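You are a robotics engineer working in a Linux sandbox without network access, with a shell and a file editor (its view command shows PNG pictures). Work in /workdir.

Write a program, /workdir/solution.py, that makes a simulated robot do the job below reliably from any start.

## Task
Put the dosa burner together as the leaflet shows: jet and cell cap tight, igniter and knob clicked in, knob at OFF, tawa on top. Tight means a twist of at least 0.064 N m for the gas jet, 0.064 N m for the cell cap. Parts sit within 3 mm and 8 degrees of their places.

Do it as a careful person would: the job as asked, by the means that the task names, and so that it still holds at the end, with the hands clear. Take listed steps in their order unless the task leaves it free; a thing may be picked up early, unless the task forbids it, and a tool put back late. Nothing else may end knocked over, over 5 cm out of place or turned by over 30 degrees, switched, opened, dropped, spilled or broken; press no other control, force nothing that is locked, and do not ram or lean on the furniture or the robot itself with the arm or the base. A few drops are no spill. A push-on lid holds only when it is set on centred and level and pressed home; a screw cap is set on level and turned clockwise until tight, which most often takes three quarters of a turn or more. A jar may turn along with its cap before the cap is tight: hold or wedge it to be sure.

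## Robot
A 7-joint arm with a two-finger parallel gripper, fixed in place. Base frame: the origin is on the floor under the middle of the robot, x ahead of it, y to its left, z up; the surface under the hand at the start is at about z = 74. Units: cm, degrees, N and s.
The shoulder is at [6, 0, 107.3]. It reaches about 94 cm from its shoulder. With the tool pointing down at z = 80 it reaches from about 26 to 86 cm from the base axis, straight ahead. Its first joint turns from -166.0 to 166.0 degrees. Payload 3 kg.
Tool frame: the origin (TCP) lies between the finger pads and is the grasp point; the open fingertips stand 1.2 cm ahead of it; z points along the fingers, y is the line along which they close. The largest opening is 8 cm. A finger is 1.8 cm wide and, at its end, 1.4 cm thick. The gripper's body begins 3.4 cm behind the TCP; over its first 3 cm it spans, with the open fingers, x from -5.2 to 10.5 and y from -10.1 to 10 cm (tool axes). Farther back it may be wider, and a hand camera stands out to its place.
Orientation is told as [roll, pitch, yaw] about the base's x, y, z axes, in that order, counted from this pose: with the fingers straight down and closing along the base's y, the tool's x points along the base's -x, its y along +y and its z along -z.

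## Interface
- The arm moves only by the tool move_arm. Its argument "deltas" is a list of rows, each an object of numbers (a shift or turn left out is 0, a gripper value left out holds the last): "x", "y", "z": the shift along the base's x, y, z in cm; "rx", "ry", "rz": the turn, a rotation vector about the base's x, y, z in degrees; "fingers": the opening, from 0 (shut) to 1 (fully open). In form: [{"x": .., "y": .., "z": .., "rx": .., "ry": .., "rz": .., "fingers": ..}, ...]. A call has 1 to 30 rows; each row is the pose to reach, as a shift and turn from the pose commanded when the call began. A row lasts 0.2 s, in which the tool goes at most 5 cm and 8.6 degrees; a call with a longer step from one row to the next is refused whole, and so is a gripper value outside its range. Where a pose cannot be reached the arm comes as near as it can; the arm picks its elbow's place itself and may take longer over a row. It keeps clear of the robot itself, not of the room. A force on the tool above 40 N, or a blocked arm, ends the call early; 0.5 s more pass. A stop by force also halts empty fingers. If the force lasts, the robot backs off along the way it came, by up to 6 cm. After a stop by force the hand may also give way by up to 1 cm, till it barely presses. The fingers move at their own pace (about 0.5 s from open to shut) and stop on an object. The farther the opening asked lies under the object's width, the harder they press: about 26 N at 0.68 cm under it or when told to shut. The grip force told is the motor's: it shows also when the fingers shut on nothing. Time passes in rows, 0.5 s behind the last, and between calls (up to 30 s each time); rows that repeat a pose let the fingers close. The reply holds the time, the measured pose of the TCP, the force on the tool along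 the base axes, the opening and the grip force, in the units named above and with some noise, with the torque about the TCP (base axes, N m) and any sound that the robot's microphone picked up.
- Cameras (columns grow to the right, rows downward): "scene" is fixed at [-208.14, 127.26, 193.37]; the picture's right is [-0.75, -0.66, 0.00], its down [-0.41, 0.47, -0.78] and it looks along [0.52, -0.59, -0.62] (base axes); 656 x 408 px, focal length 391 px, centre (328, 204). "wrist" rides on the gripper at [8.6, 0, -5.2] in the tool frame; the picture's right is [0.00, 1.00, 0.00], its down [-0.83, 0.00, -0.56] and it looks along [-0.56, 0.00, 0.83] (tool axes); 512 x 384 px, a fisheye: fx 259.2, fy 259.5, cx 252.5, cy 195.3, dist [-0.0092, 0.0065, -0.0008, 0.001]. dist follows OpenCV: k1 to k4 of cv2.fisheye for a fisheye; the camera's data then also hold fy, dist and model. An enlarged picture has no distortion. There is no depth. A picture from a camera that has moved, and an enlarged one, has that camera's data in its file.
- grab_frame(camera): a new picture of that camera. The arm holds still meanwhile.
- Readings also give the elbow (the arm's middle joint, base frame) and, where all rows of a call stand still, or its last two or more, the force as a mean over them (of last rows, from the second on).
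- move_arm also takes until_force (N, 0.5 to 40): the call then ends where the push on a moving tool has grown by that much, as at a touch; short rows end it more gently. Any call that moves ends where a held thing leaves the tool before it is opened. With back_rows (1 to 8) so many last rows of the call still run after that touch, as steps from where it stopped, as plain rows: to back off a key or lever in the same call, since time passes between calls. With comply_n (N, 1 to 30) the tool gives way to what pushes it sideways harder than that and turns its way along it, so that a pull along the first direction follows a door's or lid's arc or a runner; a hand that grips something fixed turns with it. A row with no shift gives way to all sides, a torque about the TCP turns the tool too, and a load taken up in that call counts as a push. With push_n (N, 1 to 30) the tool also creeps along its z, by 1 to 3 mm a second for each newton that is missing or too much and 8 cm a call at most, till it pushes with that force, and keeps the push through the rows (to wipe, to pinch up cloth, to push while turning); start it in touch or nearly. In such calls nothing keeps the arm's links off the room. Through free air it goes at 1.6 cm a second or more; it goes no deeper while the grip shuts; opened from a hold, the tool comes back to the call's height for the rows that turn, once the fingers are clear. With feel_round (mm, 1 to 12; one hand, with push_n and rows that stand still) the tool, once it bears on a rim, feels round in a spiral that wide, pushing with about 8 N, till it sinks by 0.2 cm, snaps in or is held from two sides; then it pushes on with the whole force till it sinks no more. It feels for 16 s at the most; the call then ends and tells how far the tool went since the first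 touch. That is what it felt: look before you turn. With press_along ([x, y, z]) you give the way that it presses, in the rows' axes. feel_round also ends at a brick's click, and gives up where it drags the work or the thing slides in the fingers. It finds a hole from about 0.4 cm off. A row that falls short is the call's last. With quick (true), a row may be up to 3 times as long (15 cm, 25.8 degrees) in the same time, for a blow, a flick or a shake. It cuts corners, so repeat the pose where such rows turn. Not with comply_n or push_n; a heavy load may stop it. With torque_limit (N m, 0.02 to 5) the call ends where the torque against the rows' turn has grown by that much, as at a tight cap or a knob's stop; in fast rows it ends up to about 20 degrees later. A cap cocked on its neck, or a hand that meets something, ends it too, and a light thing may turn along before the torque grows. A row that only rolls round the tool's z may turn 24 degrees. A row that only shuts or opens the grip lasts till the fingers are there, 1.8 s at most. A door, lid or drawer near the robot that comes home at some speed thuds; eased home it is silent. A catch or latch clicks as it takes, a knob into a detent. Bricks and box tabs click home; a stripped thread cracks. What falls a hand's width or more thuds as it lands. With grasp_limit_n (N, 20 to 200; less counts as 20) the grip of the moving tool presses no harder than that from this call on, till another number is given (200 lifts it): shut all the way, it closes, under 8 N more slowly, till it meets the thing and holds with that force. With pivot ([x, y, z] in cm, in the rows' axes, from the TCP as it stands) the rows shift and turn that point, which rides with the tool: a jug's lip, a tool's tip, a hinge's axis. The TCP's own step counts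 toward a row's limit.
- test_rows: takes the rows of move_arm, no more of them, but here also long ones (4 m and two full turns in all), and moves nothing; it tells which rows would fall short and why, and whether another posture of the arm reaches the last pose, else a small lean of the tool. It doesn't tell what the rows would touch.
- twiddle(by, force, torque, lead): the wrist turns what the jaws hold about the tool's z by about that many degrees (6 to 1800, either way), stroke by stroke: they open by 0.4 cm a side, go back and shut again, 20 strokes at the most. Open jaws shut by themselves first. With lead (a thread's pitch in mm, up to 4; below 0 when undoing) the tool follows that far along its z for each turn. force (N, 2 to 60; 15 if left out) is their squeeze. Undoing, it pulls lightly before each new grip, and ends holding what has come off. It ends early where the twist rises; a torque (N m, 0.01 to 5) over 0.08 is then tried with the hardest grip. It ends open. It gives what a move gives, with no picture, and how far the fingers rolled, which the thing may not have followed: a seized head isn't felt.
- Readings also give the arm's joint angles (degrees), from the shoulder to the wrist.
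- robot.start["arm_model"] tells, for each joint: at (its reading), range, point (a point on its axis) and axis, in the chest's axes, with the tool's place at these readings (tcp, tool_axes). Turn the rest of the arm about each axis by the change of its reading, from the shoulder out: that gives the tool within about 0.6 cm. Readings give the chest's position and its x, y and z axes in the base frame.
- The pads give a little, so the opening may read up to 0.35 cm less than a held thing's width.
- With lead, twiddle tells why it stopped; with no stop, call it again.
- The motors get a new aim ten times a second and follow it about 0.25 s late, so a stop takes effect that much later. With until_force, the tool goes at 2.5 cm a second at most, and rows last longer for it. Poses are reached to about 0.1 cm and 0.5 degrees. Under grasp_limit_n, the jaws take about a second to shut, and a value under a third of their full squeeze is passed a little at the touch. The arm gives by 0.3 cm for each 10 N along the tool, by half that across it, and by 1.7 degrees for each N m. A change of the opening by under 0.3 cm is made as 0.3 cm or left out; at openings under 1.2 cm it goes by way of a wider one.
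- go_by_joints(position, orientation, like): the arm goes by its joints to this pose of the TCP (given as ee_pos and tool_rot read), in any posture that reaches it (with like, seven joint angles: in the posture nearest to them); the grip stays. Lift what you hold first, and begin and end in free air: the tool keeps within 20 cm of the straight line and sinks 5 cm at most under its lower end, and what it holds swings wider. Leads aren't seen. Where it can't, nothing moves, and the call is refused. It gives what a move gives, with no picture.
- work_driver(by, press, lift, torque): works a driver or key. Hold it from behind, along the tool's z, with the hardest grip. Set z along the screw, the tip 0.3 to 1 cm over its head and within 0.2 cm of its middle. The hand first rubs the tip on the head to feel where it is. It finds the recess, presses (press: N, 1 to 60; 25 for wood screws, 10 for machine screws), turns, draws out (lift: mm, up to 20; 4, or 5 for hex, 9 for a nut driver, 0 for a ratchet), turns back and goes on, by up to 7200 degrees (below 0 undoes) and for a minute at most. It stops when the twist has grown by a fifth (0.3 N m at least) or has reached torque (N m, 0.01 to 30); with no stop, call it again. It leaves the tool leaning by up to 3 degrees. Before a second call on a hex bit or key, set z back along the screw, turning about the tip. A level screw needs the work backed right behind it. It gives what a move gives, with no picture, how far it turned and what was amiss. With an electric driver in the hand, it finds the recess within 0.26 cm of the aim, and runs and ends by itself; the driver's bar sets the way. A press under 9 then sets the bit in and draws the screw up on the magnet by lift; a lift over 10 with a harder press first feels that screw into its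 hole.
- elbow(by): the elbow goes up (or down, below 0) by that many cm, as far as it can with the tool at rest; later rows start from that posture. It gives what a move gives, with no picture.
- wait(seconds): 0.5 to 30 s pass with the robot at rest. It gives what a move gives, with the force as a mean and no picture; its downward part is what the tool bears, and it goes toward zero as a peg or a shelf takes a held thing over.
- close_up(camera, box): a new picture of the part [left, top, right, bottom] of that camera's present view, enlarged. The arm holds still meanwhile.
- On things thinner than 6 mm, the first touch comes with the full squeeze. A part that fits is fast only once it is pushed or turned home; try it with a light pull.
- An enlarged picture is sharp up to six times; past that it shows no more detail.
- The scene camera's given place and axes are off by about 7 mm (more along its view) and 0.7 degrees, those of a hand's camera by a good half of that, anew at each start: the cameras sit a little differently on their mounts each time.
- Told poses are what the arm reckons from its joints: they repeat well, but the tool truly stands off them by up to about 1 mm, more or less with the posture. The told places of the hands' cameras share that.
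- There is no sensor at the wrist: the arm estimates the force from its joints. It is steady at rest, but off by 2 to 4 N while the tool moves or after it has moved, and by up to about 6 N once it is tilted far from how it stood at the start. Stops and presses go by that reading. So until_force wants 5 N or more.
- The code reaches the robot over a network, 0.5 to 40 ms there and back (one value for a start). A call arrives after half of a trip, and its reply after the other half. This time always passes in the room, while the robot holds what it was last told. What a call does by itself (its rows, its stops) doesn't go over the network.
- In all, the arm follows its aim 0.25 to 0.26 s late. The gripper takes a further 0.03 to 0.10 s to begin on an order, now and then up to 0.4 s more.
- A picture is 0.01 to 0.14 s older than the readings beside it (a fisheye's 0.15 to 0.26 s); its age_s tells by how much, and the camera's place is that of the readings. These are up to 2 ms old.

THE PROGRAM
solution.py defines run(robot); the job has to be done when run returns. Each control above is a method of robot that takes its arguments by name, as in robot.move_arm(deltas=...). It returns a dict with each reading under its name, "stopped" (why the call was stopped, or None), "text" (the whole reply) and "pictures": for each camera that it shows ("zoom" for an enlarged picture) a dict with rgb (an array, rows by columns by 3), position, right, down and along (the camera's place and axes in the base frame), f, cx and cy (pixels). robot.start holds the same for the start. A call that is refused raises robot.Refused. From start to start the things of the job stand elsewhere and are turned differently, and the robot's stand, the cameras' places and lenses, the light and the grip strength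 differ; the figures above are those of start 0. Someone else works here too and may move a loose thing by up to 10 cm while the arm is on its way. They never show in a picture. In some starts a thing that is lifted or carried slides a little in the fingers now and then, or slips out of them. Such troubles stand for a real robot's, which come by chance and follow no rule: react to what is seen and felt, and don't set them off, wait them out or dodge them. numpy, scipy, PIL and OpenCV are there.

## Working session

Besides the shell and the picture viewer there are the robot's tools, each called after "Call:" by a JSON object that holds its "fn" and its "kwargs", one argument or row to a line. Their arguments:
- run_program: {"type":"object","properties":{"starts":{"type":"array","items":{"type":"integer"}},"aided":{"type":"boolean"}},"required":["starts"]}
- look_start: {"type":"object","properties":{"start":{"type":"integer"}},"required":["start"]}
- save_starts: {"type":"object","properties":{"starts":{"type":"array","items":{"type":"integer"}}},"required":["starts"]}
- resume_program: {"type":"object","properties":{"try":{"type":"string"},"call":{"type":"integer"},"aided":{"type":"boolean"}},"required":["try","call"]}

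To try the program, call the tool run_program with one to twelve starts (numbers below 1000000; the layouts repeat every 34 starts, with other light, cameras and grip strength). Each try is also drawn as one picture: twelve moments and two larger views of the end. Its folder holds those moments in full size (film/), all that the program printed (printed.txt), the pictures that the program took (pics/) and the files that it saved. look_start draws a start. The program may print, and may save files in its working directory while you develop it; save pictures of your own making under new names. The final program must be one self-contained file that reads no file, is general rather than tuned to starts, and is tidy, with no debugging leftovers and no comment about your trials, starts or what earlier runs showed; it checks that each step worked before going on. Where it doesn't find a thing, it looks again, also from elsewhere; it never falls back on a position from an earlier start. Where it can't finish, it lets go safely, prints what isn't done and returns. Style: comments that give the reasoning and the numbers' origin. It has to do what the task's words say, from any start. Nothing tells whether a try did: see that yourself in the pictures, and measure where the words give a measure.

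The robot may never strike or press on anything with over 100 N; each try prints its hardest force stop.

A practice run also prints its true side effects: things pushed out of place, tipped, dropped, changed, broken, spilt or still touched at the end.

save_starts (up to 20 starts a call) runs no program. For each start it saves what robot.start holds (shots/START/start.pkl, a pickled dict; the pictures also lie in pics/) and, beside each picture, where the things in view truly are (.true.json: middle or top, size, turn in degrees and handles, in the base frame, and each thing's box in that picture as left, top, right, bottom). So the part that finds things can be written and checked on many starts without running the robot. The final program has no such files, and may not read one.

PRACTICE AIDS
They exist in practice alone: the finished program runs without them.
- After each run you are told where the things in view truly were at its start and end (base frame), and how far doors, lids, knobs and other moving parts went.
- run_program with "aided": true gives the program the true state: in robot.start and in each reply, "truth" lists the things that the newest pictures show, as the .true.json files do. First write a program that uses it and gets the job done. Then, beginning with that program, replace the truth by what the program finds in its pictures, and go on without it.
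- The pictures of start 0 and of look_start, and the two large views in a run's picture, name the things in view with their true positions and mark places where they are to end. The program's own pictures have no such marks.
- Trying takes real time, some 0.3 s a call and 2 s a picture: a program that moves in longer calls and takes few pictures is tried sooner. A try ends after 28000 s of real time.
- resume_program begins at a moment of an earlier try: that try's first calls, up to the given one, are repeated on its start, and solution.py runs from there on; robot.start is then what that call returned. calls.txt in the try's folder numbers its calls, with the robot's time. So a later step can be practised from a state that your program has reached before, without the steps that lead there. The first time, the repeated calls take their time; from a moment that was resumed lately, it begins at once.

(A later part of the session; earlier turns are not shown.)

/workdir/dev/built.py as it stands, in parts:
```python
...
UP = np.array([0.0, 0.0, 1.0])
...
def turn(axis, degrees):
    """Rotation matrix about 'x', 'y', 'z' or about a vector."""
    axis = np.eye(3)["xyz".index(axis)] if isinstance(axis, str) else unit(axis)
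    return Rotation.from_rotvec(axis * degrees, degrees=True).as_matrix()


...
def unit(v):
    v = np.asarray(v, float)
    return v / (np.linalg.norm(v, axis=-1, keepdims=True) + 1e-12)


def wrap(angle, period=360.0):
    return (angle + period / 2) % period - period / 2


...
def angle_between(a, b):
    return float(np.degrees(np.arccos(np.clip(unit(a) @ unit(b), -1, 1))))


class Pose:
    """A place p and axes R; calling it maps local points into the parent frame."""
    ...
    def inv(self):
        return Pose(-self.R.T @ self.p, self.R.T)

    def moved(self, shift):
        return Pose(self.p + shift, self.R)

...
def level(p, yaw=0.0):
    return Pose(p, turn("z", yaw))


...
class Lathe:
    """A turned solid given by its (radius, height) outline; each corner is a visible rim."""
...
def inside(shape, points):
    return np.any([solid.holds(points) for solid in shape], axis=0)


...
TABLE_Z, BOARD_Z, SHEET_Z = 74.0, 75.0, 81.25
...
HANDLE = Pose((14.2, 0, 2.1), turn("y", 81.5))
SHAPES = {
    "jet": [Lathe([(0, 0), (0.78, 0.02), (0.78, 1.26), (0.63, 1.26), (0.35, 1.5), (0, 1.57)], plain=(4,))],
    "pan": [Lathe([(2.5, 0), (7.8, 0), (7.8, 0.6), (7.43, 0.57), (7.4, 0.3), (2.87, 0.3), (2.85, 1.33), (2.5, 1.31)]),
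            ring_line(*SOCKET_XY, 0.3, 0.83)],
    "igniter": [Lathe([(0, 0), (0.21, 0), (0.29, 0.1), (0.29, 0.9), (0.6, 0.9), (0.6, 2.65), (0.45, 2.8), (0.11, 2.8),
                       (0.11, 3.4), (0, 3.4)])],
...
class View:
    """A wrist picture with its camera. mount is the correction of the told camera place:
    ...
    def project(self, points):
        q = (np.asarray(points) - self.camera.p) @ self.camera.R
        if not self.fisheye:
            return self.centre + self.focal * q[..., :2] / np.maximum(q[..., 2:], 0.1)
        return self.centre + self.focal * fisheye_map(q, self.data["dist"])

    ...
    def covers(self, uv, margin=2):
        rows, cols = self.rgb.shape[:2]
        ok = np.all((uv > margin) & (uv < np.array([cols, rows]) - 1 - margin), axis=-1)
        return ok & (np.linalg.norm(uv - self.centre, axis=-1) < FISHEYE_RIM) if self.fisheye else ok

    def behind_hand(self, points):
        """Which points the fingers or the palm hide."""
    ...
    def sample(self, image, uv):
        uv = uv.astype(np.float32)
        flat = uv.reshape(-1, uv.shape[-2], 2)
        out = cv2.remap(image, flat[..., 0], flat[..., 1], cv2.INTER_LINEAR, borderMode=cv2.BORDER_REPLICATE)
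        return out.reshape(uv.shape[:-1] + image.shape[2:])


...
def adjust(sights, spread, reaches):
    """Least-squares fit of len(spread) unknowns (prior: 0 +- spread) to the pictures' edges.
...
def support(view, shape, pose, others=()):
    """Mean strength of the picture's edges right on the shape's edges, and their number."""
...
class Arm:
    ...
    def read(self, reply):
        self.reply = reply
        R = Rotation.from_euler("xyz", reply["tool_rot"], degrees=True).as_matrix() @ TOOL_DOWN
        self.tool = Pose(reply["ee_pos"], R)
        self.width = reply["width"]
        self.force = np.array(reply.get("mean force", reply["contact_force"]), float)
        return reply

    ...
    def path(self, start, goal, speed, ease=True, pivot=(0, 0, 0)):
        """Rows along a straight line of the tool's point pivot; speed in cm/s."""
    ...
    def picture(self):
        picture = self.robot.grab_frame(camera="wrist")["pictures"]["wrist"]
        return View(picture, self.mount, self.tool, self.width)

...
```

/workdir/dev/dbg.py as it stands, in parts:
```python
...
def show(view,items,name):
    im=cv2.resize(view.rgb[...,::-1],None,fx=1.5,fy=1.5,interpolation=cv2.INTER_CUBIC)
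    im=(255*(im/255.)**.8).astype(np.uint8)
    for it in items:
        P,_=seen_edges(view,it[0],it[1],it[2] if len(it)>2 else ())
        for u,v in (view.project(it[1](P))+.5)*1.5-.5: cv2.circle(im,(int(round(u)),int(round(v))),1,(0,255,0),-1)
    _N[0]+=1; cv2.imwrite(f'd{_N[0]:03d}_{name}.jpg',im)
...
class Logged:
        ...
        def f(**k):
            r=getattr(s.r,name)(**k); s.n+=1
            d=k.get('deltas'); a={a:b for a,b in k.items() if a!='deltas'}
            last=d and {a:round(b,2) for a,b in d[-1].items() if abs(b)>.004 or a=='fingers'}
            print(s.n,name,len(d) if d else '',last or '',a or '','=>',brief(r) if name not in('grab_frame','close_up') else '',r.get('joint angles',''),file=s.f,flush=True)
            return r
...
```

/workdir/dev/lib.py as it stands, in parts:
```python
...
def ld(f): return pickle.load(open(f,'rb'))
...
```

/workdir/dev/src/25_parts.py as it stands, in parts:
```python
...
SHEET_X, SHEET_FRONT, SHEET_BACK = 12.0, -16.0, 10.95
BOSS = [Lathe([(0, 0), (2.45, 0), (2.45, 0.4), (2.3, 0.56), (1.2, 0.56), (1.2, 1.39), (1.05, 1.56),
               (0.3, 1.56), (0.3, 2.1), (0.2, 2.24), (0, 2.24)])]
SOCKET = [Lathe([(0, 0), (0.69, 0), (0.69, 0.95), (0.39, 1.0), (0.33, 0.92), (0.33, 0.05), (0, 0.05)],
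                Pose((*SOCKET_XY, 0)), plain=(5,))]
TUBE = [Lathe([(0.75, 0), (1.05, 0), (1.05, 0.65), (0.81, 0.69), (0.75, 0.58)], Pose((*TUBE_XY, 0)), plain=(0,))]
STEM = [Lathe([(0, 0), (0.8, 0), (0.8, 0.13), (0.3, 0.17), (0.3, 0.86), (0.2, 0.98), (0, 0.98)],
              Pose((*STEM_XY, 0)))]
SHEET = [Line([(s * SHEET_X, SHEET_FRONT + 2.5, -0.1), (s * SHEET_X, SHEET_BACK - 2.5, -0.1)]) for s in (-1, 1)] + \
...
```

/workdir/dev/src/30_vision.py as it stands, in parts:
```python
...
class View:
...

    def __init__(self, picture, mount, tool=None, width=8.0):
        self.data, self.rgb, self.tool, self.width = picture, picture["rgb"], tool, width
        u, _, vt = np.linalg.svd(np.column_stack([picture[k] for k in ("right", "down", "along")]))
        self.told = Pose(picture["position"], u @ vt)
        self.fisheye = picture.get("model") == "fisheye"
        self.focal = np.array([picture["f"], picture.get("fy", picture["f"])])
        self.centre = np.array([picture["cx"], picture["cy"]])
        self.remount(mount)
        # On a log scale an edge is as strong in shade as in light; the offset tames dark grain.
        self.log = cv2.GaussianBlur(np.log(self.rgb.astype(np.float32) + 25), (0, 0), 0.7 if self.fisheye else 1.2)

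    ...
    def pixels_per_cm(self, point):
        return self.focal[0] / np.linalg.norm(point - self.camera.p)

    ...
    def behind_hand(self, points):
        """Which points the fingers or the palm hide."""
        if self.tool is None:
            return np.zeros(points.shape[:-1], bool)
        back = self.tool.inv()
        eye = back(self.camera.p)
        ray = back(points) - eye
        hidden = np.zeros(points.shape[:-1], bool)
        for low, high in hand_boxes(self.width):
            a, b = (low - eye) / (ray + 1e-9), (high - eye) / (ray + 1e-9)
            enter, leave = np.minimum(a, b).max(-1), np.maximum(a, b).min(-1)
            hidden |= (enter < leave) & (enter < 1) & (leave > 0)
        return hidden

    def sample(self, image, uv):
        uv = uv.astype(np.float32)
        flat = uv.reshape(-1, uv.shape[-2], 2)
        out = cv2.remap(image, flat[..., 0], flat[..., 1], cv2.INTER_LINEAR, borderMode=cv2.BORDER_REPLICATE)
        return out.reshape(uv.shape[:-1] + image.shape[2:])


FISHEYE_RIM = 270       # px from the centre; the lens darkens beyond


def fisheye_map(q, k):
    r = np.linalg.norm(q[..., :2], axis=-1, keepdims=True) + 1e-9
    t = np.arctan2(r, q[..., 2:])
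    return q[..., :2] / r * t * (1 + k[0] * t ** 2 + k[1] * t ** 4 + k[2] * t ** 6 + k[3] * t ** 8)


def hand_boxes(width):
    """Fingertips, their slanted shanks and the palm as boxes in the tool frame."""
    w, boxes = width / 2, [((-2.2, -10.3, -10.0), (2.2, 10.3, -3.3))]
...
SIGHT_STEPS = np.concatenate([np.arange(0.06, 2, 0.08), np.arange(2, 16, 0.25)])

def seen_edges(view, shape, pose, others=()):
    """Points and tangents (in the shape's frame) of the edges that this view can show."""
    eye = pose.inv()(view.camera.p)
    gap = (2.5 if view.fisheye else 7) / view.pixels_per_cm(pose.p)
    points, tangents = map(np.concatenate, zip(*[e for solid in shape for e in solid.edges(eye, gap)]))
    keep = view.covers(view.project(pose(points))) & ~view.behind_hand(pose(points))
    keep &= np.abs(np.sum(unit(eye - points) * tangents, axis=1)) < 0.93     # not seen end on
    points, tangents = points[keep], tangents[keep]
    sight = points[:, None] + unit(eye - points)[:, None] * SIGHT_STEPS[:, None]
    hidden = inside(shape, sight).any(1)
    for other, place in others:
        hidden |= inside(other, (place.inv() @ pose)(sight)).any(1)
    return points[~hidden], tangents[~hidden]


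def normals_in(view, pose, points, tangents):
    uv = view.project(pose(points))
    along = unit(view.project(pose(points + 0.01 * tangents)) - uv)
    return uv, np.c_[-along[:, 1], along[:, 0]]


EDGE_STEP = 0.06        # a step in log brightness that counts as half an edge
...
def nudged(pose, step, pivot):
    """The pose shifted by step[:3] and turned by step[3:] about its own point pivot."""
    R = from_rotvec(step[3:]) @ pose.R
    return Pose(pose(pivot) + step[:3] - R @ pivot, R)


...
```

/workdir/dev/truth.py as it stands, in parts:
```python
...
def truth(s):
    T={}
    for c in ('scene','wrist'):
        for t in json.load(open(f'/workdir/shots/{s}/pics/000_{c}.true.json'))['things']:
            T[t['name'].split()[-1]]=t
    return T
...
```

View /workdir/dev/m.png

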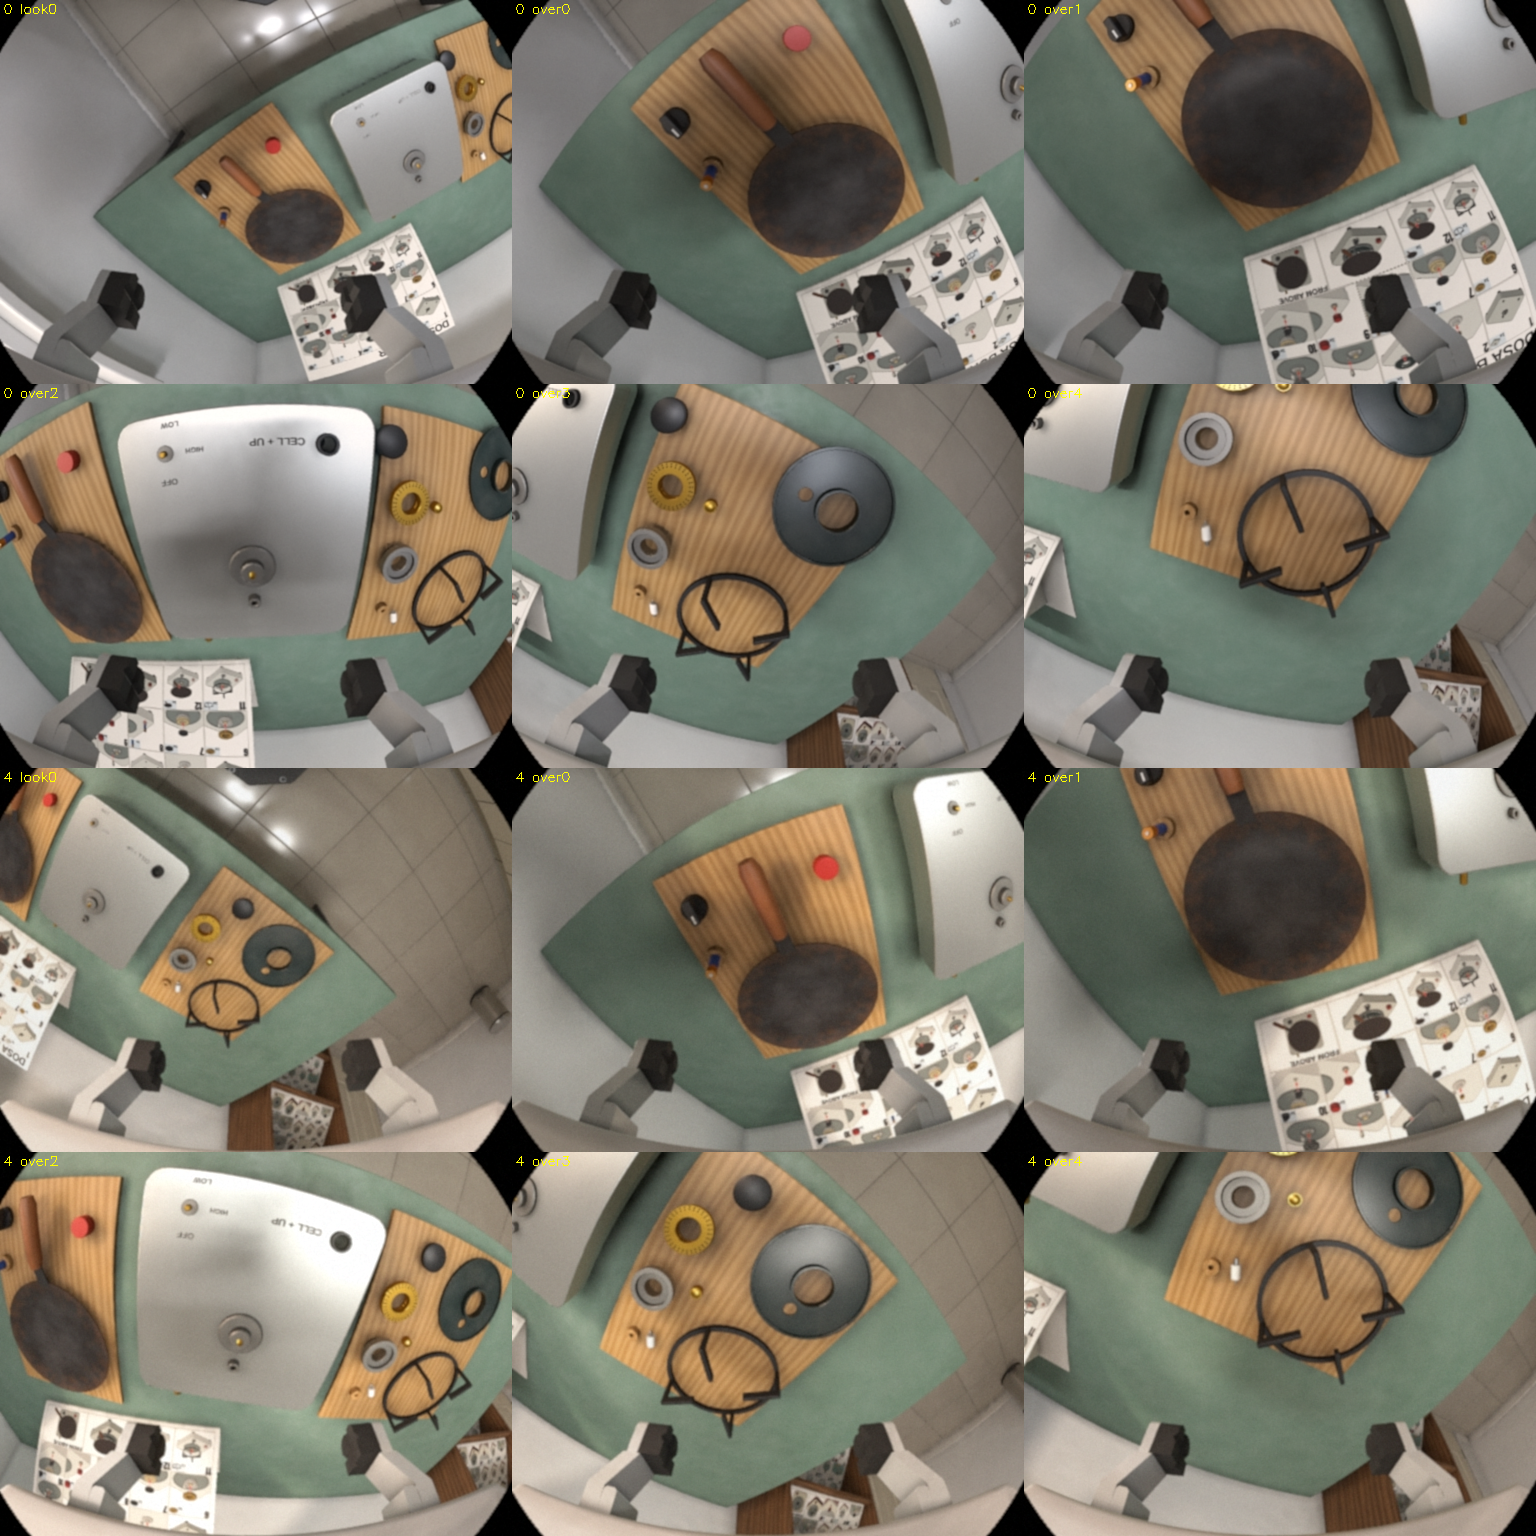

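```bash
cd /workdir && cat >> dev/lib.py <<'E'
def true_pose(t):
    n=t['name'].split()[-1]; z=t['foot_top_z'][0]
    P=level((*t['centre'][:2],z),t['yaw'])
    if n=='tawa': P=P@Pose((-6.6,0,0))
    if n=='body': P=level(P((0,1.42,SHEET_Z-z)),t['yaw'])
    if n=='igniter' and t['tilt']>45: P=level(t['centre'],t['yaw'])@Pose((0,0,0),turn('y',-90))@Pose((0,0,-1.7))
    return P
def ldview(f,mount=np.zeros(6)):
    p=ld(f); return View(p['pic'],p.get('mount',mount),Pose(*p['tool']),p['width'])
E
cat > dev/t10.py <<'E'
import sys; sys.path.insert(0,'/workdir/dev')
from lib import *
def ringp(r,z,n=16): a=np.linspace(0,2*np.pi,n,endpoint=False); return np.c_[r*np.cos(a),r*np.sin(a),0*a+z]
PR={'jet':ringp(.4,.8),'pan':ringp(6,.3),'igniter':np.c_[np.zeros((6,2)),np.linspace(1.3,2.4,6)],'cup':ringp(2.4,2.2),'ring':ringp(2.2,1.3),'top':ringp(1.2,1),
 'cell':np.c_[np.zeros((6,2)),np.linspace(2,3,6)],'cap':ringp(.8,1),'knob':ringp(1.2,.6),'stand':ringp(8.45,.35,40),'tawa':ringp(7,.8)}
S={}
def feat(v,P):
    uv=v.project(P); ok=v.covers(uv)&~v.behind_hand(P)
    c=v.sample(v.log,uv[ok]); return np.c_[c[:,0]-c[:,1],c[:,2]-c[:,1],c.mean(1)]
for s in range(12):
    d=f'runs/024_start{s}'; T=ld(d+'/truth.pkl'); B=true_pose(T['body'])
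    V={k:ldview(f'{d}/over{k}.pkl') for k in (0,2,3)}
    x,y=np.meshgrid(np.linspace(-10,10,9),np.linspace(-14,9,9))
    w=np.median(feat(V[2],B(np.c_[x.ravel(),y.ravel(),0*x.ravel()])),0); S.setdefault('sheet raw',[]).append(w[None])
    for k in (0,3):
        v=V[k]; m=np.median(v.log.mean(2)[40:260,60:450]); w0=np.r_[w[:2],m]
        S.setdefault('median raw',[]).append(np.array([[0,0,m]]))
        for n in (('tawa','cap','knob','cell') if k==0 else ('jet','pan','igniter','cup','ring','top','stand')):
            P=true_pose(T[n]); x=adjust(lambda x:[(v,SHAPES[n],P.moved((x[0],x[1],0)),())],[.5,.5],[.8,.5,.3,.2]); P=P.moved((x[0],x[1],0))
            S.setdefault(n,[]).append(feat(v,P(PR[n]))-w0)
            S.setdefault('sup '+n,[]).append(np.array([[*x,support(v,SHAPES[n],P)[0]]]))
            if n=='tawa':
                S.setdefault('handle',[]).append(feat(v,P(HANDLE(np.c_[np.zeros((6,2)),np.linspace(2,9,6)])))-w0)
                S.setdefault('wood',[]).append(feat(v,P(np.c_[np.linspace(14,20,9),np.full(9,-4),np.zeros(9)]))-w0)
                S.setdefault('green',[]).append(feat(v,P(np.c_[np.linspace(0,20,9),np.full(9,17),np.zeros(9)]))-w0)
            if n=='cell': S.setdefault('copper',[]).append(feat(v,P(np.c_[np.zeros((4,2)),np.linspace(4.3,4.8,4)]))-w0)
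for k,v in S.items():
    a=np.concatenate(v); print(f'{k:12s}',*[np.percentile(a[:,i],[3,25,50,75,97]).round(2) for i in range(3)])
E
python3 dev/t10.py
```

```text
sheet raw    [-0.09 -0.03 -0.02  0.01  0.03] [-0.06 -0.04 -0.03 -0.01  0.03] [5.03 5.1  5.13 5.17 5.24]
median raw   [0. 0. 0. 0. 0.] [0. 0. 0. 0. 0.] [4.69 4.82 4.92 4.98 5.09]
tawa         [0.03 0.04 0.05 0.06 0.08] [-0.02 -0.01  0.    0.01  0.02] [-0.62 -0.44 -0.4  -0.37 -0.29]
sup tawa     [-0.53 -0.28 -0.24 -0.01  0.12] [-0.41 -0.21 -0.05  0.03  0.23] [0.5  0.54 0.6  0.7  0.79]
handle       [0.24 0.28 0.33 0.35 0.39] [-0.3  -0.25 -0.21 -0.15 -0.12] [-0.3  -0.22 -0.1   0.01  0.24]
wood         [0.17 0.2  0.21 0.23 0.25] [-0.32 -0.27 -0.25 -0.23 -0.2 ] [-0.13 -0.05 -0.02  0.05  0.22]
green        [-0.15 -0.14 -0.13 -0.12 -0.1 ] [-0.1  -0.08 -0.07 -0.07 -0.04] [-0.24 -0.15 -0.05  0.07  0.18]
cap          [0.41 0.59 0.64 0.69 0.92] [-0.05 -0.01 -0.    0.01  0.02] [-0.09 -0.    0.08  0.22  0.39]
sup cap      [-0.59 -0.45 -0.3  -0.02  0.36] [-0.23 -0.09  0.03  0.12  0.38] [0.65 0.71 0.77 0.79 0.81]
knob         [0.   0.01 0.02 0.03 0.08] [-0.04 -0.    0.01  0.03  0.04] [-1.09 -0.82 -0.61 -0.36  0.15]
sup knob     [-0.44 -0.29 -0.26 -0.06  0.16] [-0.59 -0.29 -0.11 -0.06  0.06] [0.57 0.65 0.68 0.72 0.76]
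cell         [-0.11  0.12  0.31  0.43  0.48] [-0.66 -0.44 -0.04  0.23  0.42] [-0.71 -0.61 -0.55 -0.47 -0.39]
sup cell     [-0.37 -0.14 -0.07  0.04  0.18] [-0.5  -0.26 -0.1  -0.01  0.17] [0.55 0.57 0.65 0.68 0.71]
copper       [0.09 0.13 0.17 0.23 0.36] [-0.57 -0.3  -0.2  -0.13 -0.09] [-0.3   0.01  0.1   0.19  0.36]
jet          [0.15 0.19 0.21 0.22 0.24] [-0.8  -0.73 -0.67 -0.62 -0.34] [-0.41 -0.27 -0.17 -0.03  0.17]
sup jet      [-0.15 -0.08 -0.    0.1   0.27] [-0.3  -0.25 -0.11 -0.08  0.16] [0.39 0.64 0.69 0.7  0.71]
pan          [-0.08 -0.07 -0.05 -0.03 -0.01] [-0.02  0.01  0.02  0.03  0.05] [-0.65 -0.52 -0.4  -0.14  0.19]
sup pan      [-0.35 -0.11 -0.03  0.04  0.11] [-0.46 -0.25 -0.18 -0.02  0.07] [0.49 0.54 0.57 0.6  0.65]
igniter      [-0.02  0.01  0.03  0.06  0.13] [-0.14 -0.05 -0.01  0.01  0.04] [-0.01  0.3   0.52  0.59  0.66]
sup igniter  [-0.15  0.09  0.16  0.24  0.34] [-0.41 -0.3  -0.14 -0.05  0.16] [0.35 0.43 0.53 0.6  0.67]
cup          [0.   0.01 0.02 0.03 0.16] [-0.21 -0.02 -0.01 -0.01  0.  ] [-0.46 -0.29 -0.03  0.04  0.15]
sup cup      [-0.29 -0.1   0.01  0.05  0.12] [-0.35 -0.27 -0.16 -0.02  0.16] [0.35 0.6  0.71 0.71 0.75]
ring         [0.18 0.2  0.21 0.22 0.23] [-0.73 -0.71 -0.69 -0.67 -0.64] [-0.27 -0.14 -0.07  0.    0.21]
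sup ring     [-0.18 -0.07  0.03  0.1   0.45] [-0.62 -0.41 -0.23 -0.11  0.21] [0.71 0.72 0.76 0.78 0.8 ]
top          [-0.02 -0.01  0.    0.01  0.02] [0.01 0.03 0.04 0.04 0.05] [-0.61 -0.47 -0.35 -0.25 -0.14]
sup top      [-0.38 -0.14 -0.05  0.05  0.26] [-0.69 -0.44 -0.29 -0.03  0.33] [0.68 0.8  0.86 0.89 0.93]
stand        [0.01 0.04 0.07 0.1  0.16] [-0.18 -0.08 -0.04 -0.01  0.02] [-1.13 -0.93 -0.8  -0.68 -0.54]
sup stand    [-0.21 -0.05  0.1   0.16  0.33] [-0.51 -0.22 -0.1   0.05  0.28] [0.55 0.57 0.63 0.67 0.69]
```

```bash
cd /workdir && cat dev/exp7.py dev/exp8.py dev/exp9.py | head -230; ls runs/*/*.pkl | grep -v 024_ | wc -l
```

```text
def place(arm,B,W,name,H,G,above,over=.4):
    travel(arm,G.raised(above),z=97); arm.settle(); say('hover',arm); inhand(arm,name,H)
    print(arm.lower(above+over,5,0.6)); say('low',arm); arm.wait(); print('foot',B.inv()((arm.tool@H).p)); W[name]=arm.tool@H
def after(arm,B,W,name,opening,up=8):
    arm.grip(opening); arm.move(arm.aim.raised(up),speed=10); arm.wait()
    v=arm.close_up(cloud(SHAPES[name],W[name]),1); show(v,[(SHAPES[name],W[name])],name+'_done')
    t=truths(arm.robot.grab_frame(camera='wrist')).get(name); print('   T',t and (B.inv()(np.r_[t['centre'][:2],t['foot_top_z'][0]]),wrap(t['yaw']-B.yaw),t['tilt'],t['foot_top_z']))
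def run(robot):
    arm=Arm(robot); B,W=restore(arm,S0); yaw=B.yaw+90
    W['igniter']=level(B((*SOCKET_XY,.05)))
    arm.move(arm.aim.raised(6)); print(arm.reply['joint angles']); arm.call('elbow',by=30); print(arm.reply['joint angles'])
    B=refit_body(arm,B,TUBE+STEM+SHAPES['pan'])
    for name,tips,opening,seat,above in (('cup',1.4,7.2,.56,2.9),('ring',.65,7.2,2.45,1.2),('top',.45,5.6,3.6,1.2)):
        H=pick(arm,B,W,name,round_grasps(tips),opening)
        place(arm,B,W,name,H,upright_at(B,(0,0),seat,H,yaw),above); after(arm,B,W,name,opening)
    H=pick(arm,B,W,'cell',round_grasps(3.4),2.6)
    place(arm,B,W,'cell',H,upright_at(B,TUBE_XY,-2.5,H,yaw),3.7,0); after(arm,B,W,'cell',2.4)
    arm.grip(0); G=tool_pose(B((*TUBE_XY,TIP)),yaw); arm.move(G.raised(3)); print(arm.lower(2.2,5,.6)); say('low',arm); arm.wait(); print('celltop',B.inv()(arm.tool((0,0,TIP))))
    arm.follow([arm.aim]*10,push_n=15); say('push',arm); print('celltop',B.inv()(arm.tool((0,0,TIP))))
    arm.move(arm.aim.raised(8)); W['cell']=level(B((*TUBE_XY,-3.8))); after(arm,B,W,'cell',4,1)
    save(arm,B,W)
    H=pick(arm,B,W,'cap',round_grasps(.4),4)
    place(arm,B,W,'cap',H,upright_at(B,TUBE_XY,.2,H,yaw),1.4)
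    for i in range(4):
        arm.call('twiddle',by=360,force=15,torque=0.08,lead=2.0); say('tw',arm); print('foot',B.inv()((arm.tool@H).p))
        if arm.reply['stopped']: break
    arm.call('twiddle',by=30,force=15,torque=0.1,lead=2.0); say('tw',arm); W['cap']=arm.tool@H
    after(arm,B,W,'cap',4)
    save(arm,B,W)
def run(robot):
    print(brief(robot.start))
    robot=Logged(robot)
    arm=Arm(robot); B,W=restore(arm,S0); yaw=B.yaw+90
    H=pick(arm,B,W,'cell',round_grasps(3.4),2.6)
    for i in range(3):
        why=arm.follow(arm.path(arm.aim,arm.aim.raised(.5),3)); arm.wait()
        t=truths(robot.grab_frame(camera='wrist')).get('cell')
        print(why,arm.reply['time'],arm.tool.p,arm.force,arm.width,t and (t['centre'],t['tilt']))
def place(arm,B,W,name,H,G,above,over=.4):
    travel(arm,G.raised(above),z=97); arm.settle(); say('hover',arm); inhand(arm,name,H)
    print(arm.lower(above+over,5,0.6)); say('low',arm); arm.wait(); print('foot',B.inv()((arm.tool@H).p)); W[name]=arm.tool@H
def after(arm,B,W,name,opening,up=8):
    arm.grip(opening); arm.move(arm.aim.raised(up),speed=10); arm.wait()
    v=arm.close_up(cloud(SHAPES[name],W[name]),1); show(v,[(SHAPES[name],W[name])],name+'_done')
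    t=truths(arm.robot.grab_frame(camera='wrist')).get(name); print('   T',t and (B.inv()(np.r_[t['centre'][:2],t['foot_top_z'][0]]),wrap(t['yaw']-B.yaw),t['tilt'],t['foot_top_z']))

def run(robot):
    arm=Arm(robot); B,W=restore(arm,S0); yaw=B.yaw+90
    B=level(B.p+[-.059,.024,0],B.yaw+.14)
    W.update(igniter=level(B((*SOCKET_XY,.05))),cup=B.raised(.56),ring=B.raised(2.45),top=B.raised(3.55))
    H=Pose((0,0,4.59),TOOL_DOWN)
    G=upright_at(B,TUBE_XY,-2.5,H,yaw)
    travel(arm,G.raised(4.5),z=97); arm.settle(); H=inhand(arm,'cell',H,(.2,.05,.1,1,2,1))
    B=target(arm,B,TUBE,TUBE_XY,[(SHAPES['cell'],arm.tool@H)])
    G=level(B((*TUBE_XY,-2.5)),(arm.tool@H).yaw)@H.inv(); arm.move(G.raised(3.6),speed=3); arm.settle()
    print(arm.lower(3.6,5,0.8)); say('low',arm); arm.wait(); print('foot',B.inv()((arm.tool@H).p)); W['cell']=arm.tool@H
    after(arm,B,W,'cell',2.4)
    arm.grip(0); G=tool_pose(B((*TUBE_XY,TIP)),yaw); arm.move(G.raised(3)); print(arm.lower(2.2,5,.6)); say('low',arm); arm.wait(); print('celltop',B.inv()(arm.tool((0,0,TIP))))
    arm.follow([arm.aim]*10,push_n=15); say('push',arm); print('celltop',B.inv()(arm.tool((0,0,TIP))))
    arm.move(arm.aim.raised(8)); W['cell']=level(B((*TUBE_XY,-3.8))); after(arm,B,W,'cell',4,1)
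    save(arm,B,W)
    H=pick(arm,B,W,'cap',round_grasps(.4),4)
    place(arm,B,W,'cap',H,upright_at(B,TUBE_XY,.2,H,yaw),1.4)
    for i in range(4):
        arm.call('twiddle',by=360,force=15,torque=0.08,lead=2.0); say('tw',arm); print('foot',B.inv()((arm.tool@H).p))
        if arm.reply['stopped']: break
    arm.call('twiddle',by=30,force=15,torque=0.1,lead=2.0); say('tw',arm); W['cap']=arm.tool@H
    after(arm,B,W,'cap',4); arm.call('elbow',by=30)
    save(arm,B,W)
    H=pick(arm,B,W,'knob',lambda P:[(tool_pose(P.p+UP*(1.05+TIP),P.yaw+90),0)],2.6,10,True)
    place(arm,B,W,'knob',H,level(B((*STEM_XY,.1)),B.yaw)@H.inv(),1.4)
    arm.follow([arm.aim]*10,push_n=28); say('push',arm); print('foot',B.inv()((arm.tool@H).p))
    arm.follow([arm.aim]*5,push_n=1); W['knob']=arm.tool@H
    after(arm,B,W,'knob',2.6)
    save(arm,B,W)
147
```

```bash
cd /workdir && cat >> dev/src/25_parts.py <<'E'
BODY = BOSS + SOCKET + TUBE + STEM
HOLDER = [Lathe([(0, 0), (1.25, 0), (1.25, 1.2), (0, 1.2)])]     # the wooden cup that cell or igniter stands in


def dots(radius, z, count=12):
    a = np.linspace(0, 2 * np.pi, count, endpoint=False)
    return np.c_[radius * np.cos(a), radius * np.sin(a), 0 * a + z]


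# A colour is log(red / green), log(blue / green) and log brightness against mid grey, then the
# spread of the first two and of the last. They are measured with the steel sheet taken as neutral.
BRASS, RED, BLUE = (0.21, -0.68, -0.1, 0.13, 0.5), (0.65, 0, 0.1, 0.2, 0.6), (-0.12, 0.4, -0.6, 0.2, 0.5)
WHITE, ZINC, DARK = (0.02, -0.02, 0.55, 0.09, 0.35), (0.02, -0.02, 0, 0.06, 0.4), (0, 0.03, -0.35, 0.06, 0.4)
ENAMEL, IRON, BLACK = (-0.05, 0.02, -0.35, 0.05, 0.5), (0.05, 0, -0.4, 0.05, 0.4), (0.03, -0.01, -0.8, 0.09, 0.4)
TEAK, STEEL = (0.33, -0.22, -0.1, 0.1, 0.5), (0, 0, 0.25, 0.08, 0.35)

# Points inside each part, which from any side show its colour.
PAINT = {
    "jet": [(BRASS, dots(0.4, 0.7))],
    "pan": [(ENAMEL, np.r_[dots(3.4, 0.2), dots(6.5, 0.2)])],
    "igniter": [(WHITE, np.r_[dots(0.2, 1.4, 4), dots(0.2, 2.3, 4)])],
    "cup": [(ZINC, np.r_[dots(2.55, 2.2), dots(1.65, 1.2)])],
    "ring": [(BRASS, dots(2.2, 1.3))],
    "top": [(DARK, np.r_[dots(0.5, 1.0), dots(1.6, 1.0)])],
    "cell": [(BLUE, np.r_[dots(0.3, 0.7, 4), dots(0.3, 1.3, 4)])],
    "cap": [(RED, dots(0.9, 1.0))],
    "knob": [(BLACK, np.r_[dots(1.3, 0.5), [(0, -0.7, 2.5), (0, -1.2, 2.5)]]),
             (WHITE, np.array([(0, 0.7, 2.5), (0, 1.2, 2.5)]))],
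    "stand": [(BLACK, np.r_[dots(8.45, 0.35, 24), dots(6, 5.4, 8)[1::2], dots(4.5, 5.4, 8)[1::2]])],
    "tawa": [(IRON, np.r_[dots(5, 0.6), dots(10, 0.8)]), (TEAK, HANDLE([(0, 0, z) for z in (2, 4, 6, 8)]))],
}
# From above each part is a patch of its first colour: inner radius, outer radius, height.
PATCH = {"jet": (0, 0.7, 0.7), "pan": (3, 7.5, 0.3), "igniter": (0, 0.6, 0.8), "cup": (1.5, 2.8, 2.2),
         "ring": (1.7, 2.8, 1.3), "top": (0, 2.0, 1.0), "cell": (0, 0.6, 1.6), "cap": (0, 1.3, 1.2),
         "knob": (0, 1.7, 1.0), "stand": (8.1, 8.8, 0.35), "tawa": (0, 11, 0.8)}
# Parts that are not round: after how many degrees they look the same, and a fine enough search step.
PERIOD = {"pan": (360, 5), "knob": (360, 12), "stand": (90, 2.5), "tawa": (360, 3)}
E
cat > dev/src/35_search.py <<'E'

# ---------------------------------------------------------------- finding things

def likeness(colours, colour):
    """1 for the colour itself, falling off gently, so that a highlight or a shadow still counts."""
    off = (colours - colour[:3]) / np.array([colour[3], colour[3], colour[4]])
    return 1 / (1 + 0.5 * np.sum(off ** 2, axis=-1)) ** 2


def plan_view(view, colour, z, cell):
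    """Likeness to a colour on a grid in the level plane at height z; nan where that isn't seen."""
    eye, look = view.camera.p, view.camera.R[:, 2]
    height = eye[2] - z
    middle = eye + 0.5 * height * look
    steps = np.arange(-1.4 * height, 1.4 * height, cell)
    x, y = np.meshgrid(middle[0] + steps, middle[1] + steps)
    grid = np.dstack([x, y, 0 * x + z])
    uv = view.project(grid)
    seen = view.covers(uv) & ~view.behind_hand(grid)
    return grid, np.where(seen, likeness(view.colours(uv), colour), np.nan)


def contrast(image, core, halo):
    """Mean likeness inside a figure less that round it. What is out of sight counts as neither."""
    image = np.nan_to_num(image, nan=0.15).astype(np.float32)
    return cv2.filter2D(image, -1, (core / core.sum() - halo / halo.sum()).astype(np.float32),
                        borderType=cv2.BORDER_REPLICATE)


def peaks(score, apart, count):
    """Grid indices of the highest scores, each apart cells from all higher ones."""
    score, found = score.copy(), []
    rows, cols = np.indices(score.shape)
    while len(found) < count and score.max() > 0.04:
        found.append(np.unravel_index(np.argmax(score), score.shape))
        score[np.hypot(rows - found[-1][0], cols - found[-1][1]) < apart] = 0
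    return found


def patches(view, name, floor, allowed, count=4):
    """Spots on the plane at height floor where the picture has a patch like the part's."""
    inner, outer, height = PATCH[name]
    cell = max(0.15, min(outer / 8, 0.25))
    grid, image = plan_view(view, PAINT[name][0][0], floor + height, cell)
    gap = 1.2 if name in LONG else 0.4      # a long part sticks out of its patch
    k = np.arange(-int((outer + gap + 1) / cell), int((outer + gap + 1) / cell) + 1) * cell
    r = np.hypot(*np.meshgrid(k, k))
    off = np.maximum(r - outer, inner - r)
    score = contrast(image, off <= 0, (off > gap) & (off < gap + 1)) * allowed(grid)
    return [grid[i] - UP * height for i in peaks(score, max(1.5, 0.5 * outer) / cell, count)]


def best_shift(view, shape, pose, radius, cell, others=()):
    """Slides a shape about in the level plane. Returns its best edge score and that pose."""
    points, tangents = seen_edges(view, shape, pose, others, spacing=3 * cell)
    if len(points) < 6:
        return 0.0, pose
    normal = normals_in(view, pose, points, tangents)[1]
    k = np.arange(-round(radius / cell), round(radius / cell) + 1) * cell
    shifts = np.array([(x, y, 0) for x in k for y in k])
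    uv = view.project(pose(points) + shifts[:, None])
    dx, dy = view.slopes(0.6 * cell * view.pixels_per_cm(pose.p))
    step = np.linalg.norm(view.sample(dx, uv) * normal[:, :1] + view.sample(dy, uv) * normal[:, 1:], axis=-1)
    score = np.mean(step / (step + 2 * EDGE_STEP), axis=1)
    return float(score.max()), pose.moved(shifts[np.argmax(score)])


def merit(views, name, pose, others=()):
    """How well a part at this pose explains the pictures: edges and colours must both agree."""
    edges = np.mean([support(view, SHAPES[name], pose, others)[0] for view in views])
    colours = []
    for view in views:
        for colour, points in PAINT[name]:
            points = pose(points)
            uv = view.project(points)
            seen = view.covers(uv) & ~view.behind_hand(points) & ~covered(view, points, others)
            if seen.any():
                colours.append(likeness(view.colours(uv[seen]), colour).mean())
    return float(edges * np.sqrt(np.mean(colours))) if colours else 0.0


def middle_of(name):
    """The point of a part's axis halfway up its turned solid."""
    return UP * SHAPES[name][0].outline[:, 1].max() / 2


def refined(views, name, pose, spread, reach, others=()):
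    """The part's pose fitted to the pictures. spread: what is expected along x, y, z (cm) and
    about them (degrees); reach: how far from the first pose its edges are looked for."""
    pivot = middle_of(name)
    step = adjust(lambda x: [(view, SHAPES[name], nudged(pose, x, pivot), others) for view in views],
                  np.maximum(spread, 1e-4), reach * np.array([1, 0.7, 0.5, 0.3, 0.2, 0.15]))
    return nudged(pose, step, pivot)


LONG = ("igniter", "cell")


def rests(name, spot):
    """The ways in which a part can rest with its middle over a spot."""
    outline, middle = SHAPES[name][0].outline, middle_of(name)
    ways = [[Pose(spot)]]
    if name in LONG:
        ways.append([level(spot + UP * outline[:, 0].max(), yaw) @ Pose(R=turn("y", 90)) @ Pose(-middle)
                     for yaw in range(0, 360, 15)])
    return ways


def identify(view, name, spot, radius, others=()):
    """The best pose of a part near a spot on which it rests, and its merit."""
    shape, found = SHAPES[name], []
    cell = max(0.08, 1.4 / view.pixels_per_cm(spot))
    for poses in rests(name, spot):
        tried = [best_shift(view, shape[:1], pose, radius, cell, others) for pose in poses]
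        if name in PERIOD:
            centred = max(tried, key=lambda t: t[0])[1]
            tried = [best_shift(view, shape[1:], centred @ level((0, 0, 0), yaw), cell, cell, [(shape[:1], centred)])
                     for yaw in np.arange(0, *PERIOD[name])]
        rough = sorted(tried, key=lambda t: -t[0])
        for _, pose in rough[:1] + [t for t in rough if angle_between(t[1].R[:, 0] + t[1].R[:, 2],
                                                                      rough[0][1].R[:, 0] + rough[0][1].R[:, 2]) > 60][:1]:
            pose = refined([view], name, pose, (0.3, 0.3, 0.1, 0, 0, 5 * (len(tried) > 1)), 2.5 * cell, others)
            found.append((merit([view], name, pose, others), pose))
    return max(found, key=lambda f: f[0])


def body_guesses(view):
    """Poses at which the picture shows a steel sheet of the body's size, either way round."""
    cell = 0.5
    grid, image = plan_view(view, STEEL, SHEET_Z, cell)
    k = np.arange(-44, 45) * cell
    x, y = np.meshgrid(k, k)
    yaws, half = np.arange(0, 180, 4), (SHEET_BACK - SHEET_FRONT) / 2
    scores = []
    for c, s in zip(np.cos(np.radians(yaws)), np.sin(np.radians(yaws))):
        off = np.maximum(np.abs(c * x + s * y) - SHEET_X, np.abs(c * y - s * x) - half)
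        scores.append(contrast(image, (off < 0) & (off > -6), (off > 0) & (off < 3)))
    found = []
    for i in peaks(np.max(scores, axis=0), 12 / cell, 3):
        for flip in (0, 180):
            for twist in (-4, 0, 4):
                pose = level(grid[i], yaws[np.argmax([s[i] for s in scores])] + flip + twist)
                found.append(best_shift(view, BODY + SHEET, pose @ Pose((0, half - SHEET_BACK, 0)), 2.5, 0.25))
    found = [fitted_body([view], pose, BODY + SHEET, 0.6) for _, pose in sorted(found, key=lambda f: -f[0])[:4]]
    return sorted(((support(view, BODY, pose)[0], pose) for pose in found), key=lambda f: -f[0])


def fitted_body(views, body, shape, reach, others=()):
    """The body stands level on the table, so only its place and turn are fitted."""
    x = adjust(lambda x: [(view, shape, level(body.p + (x[0], x[1], 0), body.yaw + x[2]), others) for view in views],
               (reach, reach, 3 * reach), reach * np.array([1, 0.7, 0.5, 0.3, 0.2, 0.15]))
    return level(body.p + (x[0], x[1], 0), body.yaw + x[2])

E
python3 - <<'E'
import re
p='/workdir/dev/src/30_vision.py'; s=open(p).read()
s=s.replace('''    def __init__(self, picture, mount, tool=None, width=8.0):
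        self.data, self.rgb, self.tool, self.width = picture, picture["rgb"], tool, width
''','''    def __init__(self, picture, mount, tool, width, tint=(0, 0)):
        self.data, self.rgb, self.tool, self.width, self.tint = picture, picture["rgb"], tool, width, tint
        self.gradients = {}
''')
s=s.replace('''        if self.tool is None:
            return np.zeros(points.shape[:-1], bool)
''','')
s=s.replace('''        return out.reshape(uv.shape[:-1] + image.shape[2:])
''','''        return out.reshape(uv.shape[:-1] + image.shape[2:])

    def colours(self, uv):
        r, g, b = np.moveaxis(self.sample(self.log, uv), -1, 0)
        return np.stack([r - g - self.tint[0], b - g - self.tint[1], (r + g + b) / 3 - MID_GREY], axis=-1)

    def slopes(self, blur):
        """Both gradients after a blur (px), scaled so that a step reads about its height."""
        blur = max(1, round(blur))
        if blur not in self.gradients:
            soft = cv2.GaussianBlur(self.log, (0, 0), blur) * (2.5 * blur / 8)
            self.gradients[blur] = cv2.Sobel(soft, -1, 1, 0), cv2.Sobel(soft, -1, 0, 1)
        return self.gradients[blur]
''')
s=s.replace('''FISHEYE_RIM = 270       # px from the centre; the lens darkens beyond
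''','''FISHEYE_RIM = 270       # px from the centre; the lens darkens beyond
MID_GREY = 4.9          # the log level at which the exposure keeps a picture's median
''')
s=s.replace('''def seen_edges(view, shape, pose, others=()):
    """Points and tangents (in the shape's frame) of the edges that this view can show."""
    eye = pose.inv()(view.camera.p)
    gap = (2.5 if view.fisheye else 7) / view.pixels_per_cm(pose.p)
''','''def covered(view, points, things):
    """Which points one of the things, (shape, pose) each, hides from the camera."""
    sight = points[:, None] + unit(view.camera.p - points)[:, None] * SIGHT_STEPS[:, None]
    hidden = np.zeros(len(points), bool)
    for shape, pose in things:
        hidden |= inside(shape, pose.inv()(sight)).any(1)
    return hidden


def seen_edges(view, shape, pose, others=(), spacing=0.0):
    """Points and tangents (in the shape's frame) of the edges that this view can show."""
    eye = pose.inv()(view.camera.p)
    gap = max(spacing, (2.5 if view.fisheye else 7) / view.pixels_per_cm(pose.p))
''')
s=s.replace('''    sight = points[:, None] + unit(eye - points)[:, None] * SIGHT_STEPS[:, None]
    hidden = inside(shape, sight).any(1)
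    for other, place in others:
        hidden |= inside(other, (place.inv() @ pose)(sight)).any(1)
    return''','''    hidden = covered(view, pose(points), [(shape, pose), *others])
    return''')
open(p,'w').write(s)
E
cat > dev/t11.py <<'E'
import sys,time; sys.path.insert(0,'/workdir/dev')
from lib import *
for s in range(12):
    d=f'runs/024_start{s}'; T=ld(d+'/truth.pkl'); B=true_pose(T['body'])
    v=ldview(d+'/look0.pkl'); t=time.time(); G=body_guesses(v)
    print(s,'body',[(round(m,2),B.inv()(P.p)[:2].round(1).tolist(),round(wrap(P.yaw-B.yaw))) for m,P in G],round(time.time()-t,1))
E
python3 dev/t11.py
```

```text
0 body [(0.53, [-0.1, -0.5], 0), (0.53, [-0.1, -0.5], 0), (0.5, [-0.5, -0.2], 2), (0.28, [-0.1, -2.2], -180)] 0.7
1 body [(0.67, [0.4, -0.2], 0), (0.67, [0.4, -0.2], 0), (0.66, [0.4, -0.2], 0), (0.26, [0.4, -1.6], -180)] 0.6
2 body [(0.53, [0.1, -0.2], 0), (0.53, [0.1, -0.2], 0), (0.43, [-0.1, -0.4], -3), (0.24, [0.1, -2.1], 180)] 0.6
3 body [(0.55, [-0.6, 0.0], 0), (0.55, [-0.6, 0.0], 0), (0.51, [-0.6, -0.1], -2), (0.27, [-0.6, -1.5], -180)] 0.6
4 body [(0.51, [-0.0, 0.2], 0), (0.51, [-0.0, 0.2], 0), (0.51, [-0.0, 0.2], 0), (0.27, [-16.4, -0.8], 9)] 0.6
5 body [(0.58, [0.5, 0.2], -1), (0.58, [0.5, 0.2], -1), (0.58, [0.5, 0.2], -1), (0.28, [0.8, 3.2], 175)] 0.7
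6 body [(0.63, [0.3, -0.6], 0), (0.63, [0.4, -0.6], 0), (0.23, [33.8, -40.4], -89), (0.2, [33.7, -40.2], -94)] 0.6
7 body [(0.55, [0.2, -0.3], -1), (0.51, [-0.0, -0.2], 0), (0.46, [20.7, 31.0], 87), (0.39, [20.1, 31.2], 85)] 0.6
8 body [(0.64, [0.4, 0.2], 0), (0.64, [0.4, 0.2], 0), (0.39, [17.7, 26.2], 96), (0.37, [25.3, 26.4], -88)] 0.7
9 body [(0.64, [-0.6, 0.2], 0), (0.63, [-0.6, 0.2], 0), (0.63, [-0.6, 0.2], 0), (0.29, [-0.6, -1.7], -180)] 0.7
10 body [(0.64, [0.2, 0.1], 0), (0.64, [0.2, 0.1], 0), (0.64, [0.2, 0.1], 0), (0.21, [35.3, -37.1], -84)] 0.5
11 body [(0.65, [-0.3, -0.1], 0), (0.64, [-0.3, -0.1], 0), (0.63, [-0.4, -0.1], -2), (0.3, [-0.3, -1.9], -180)] 0.6
```

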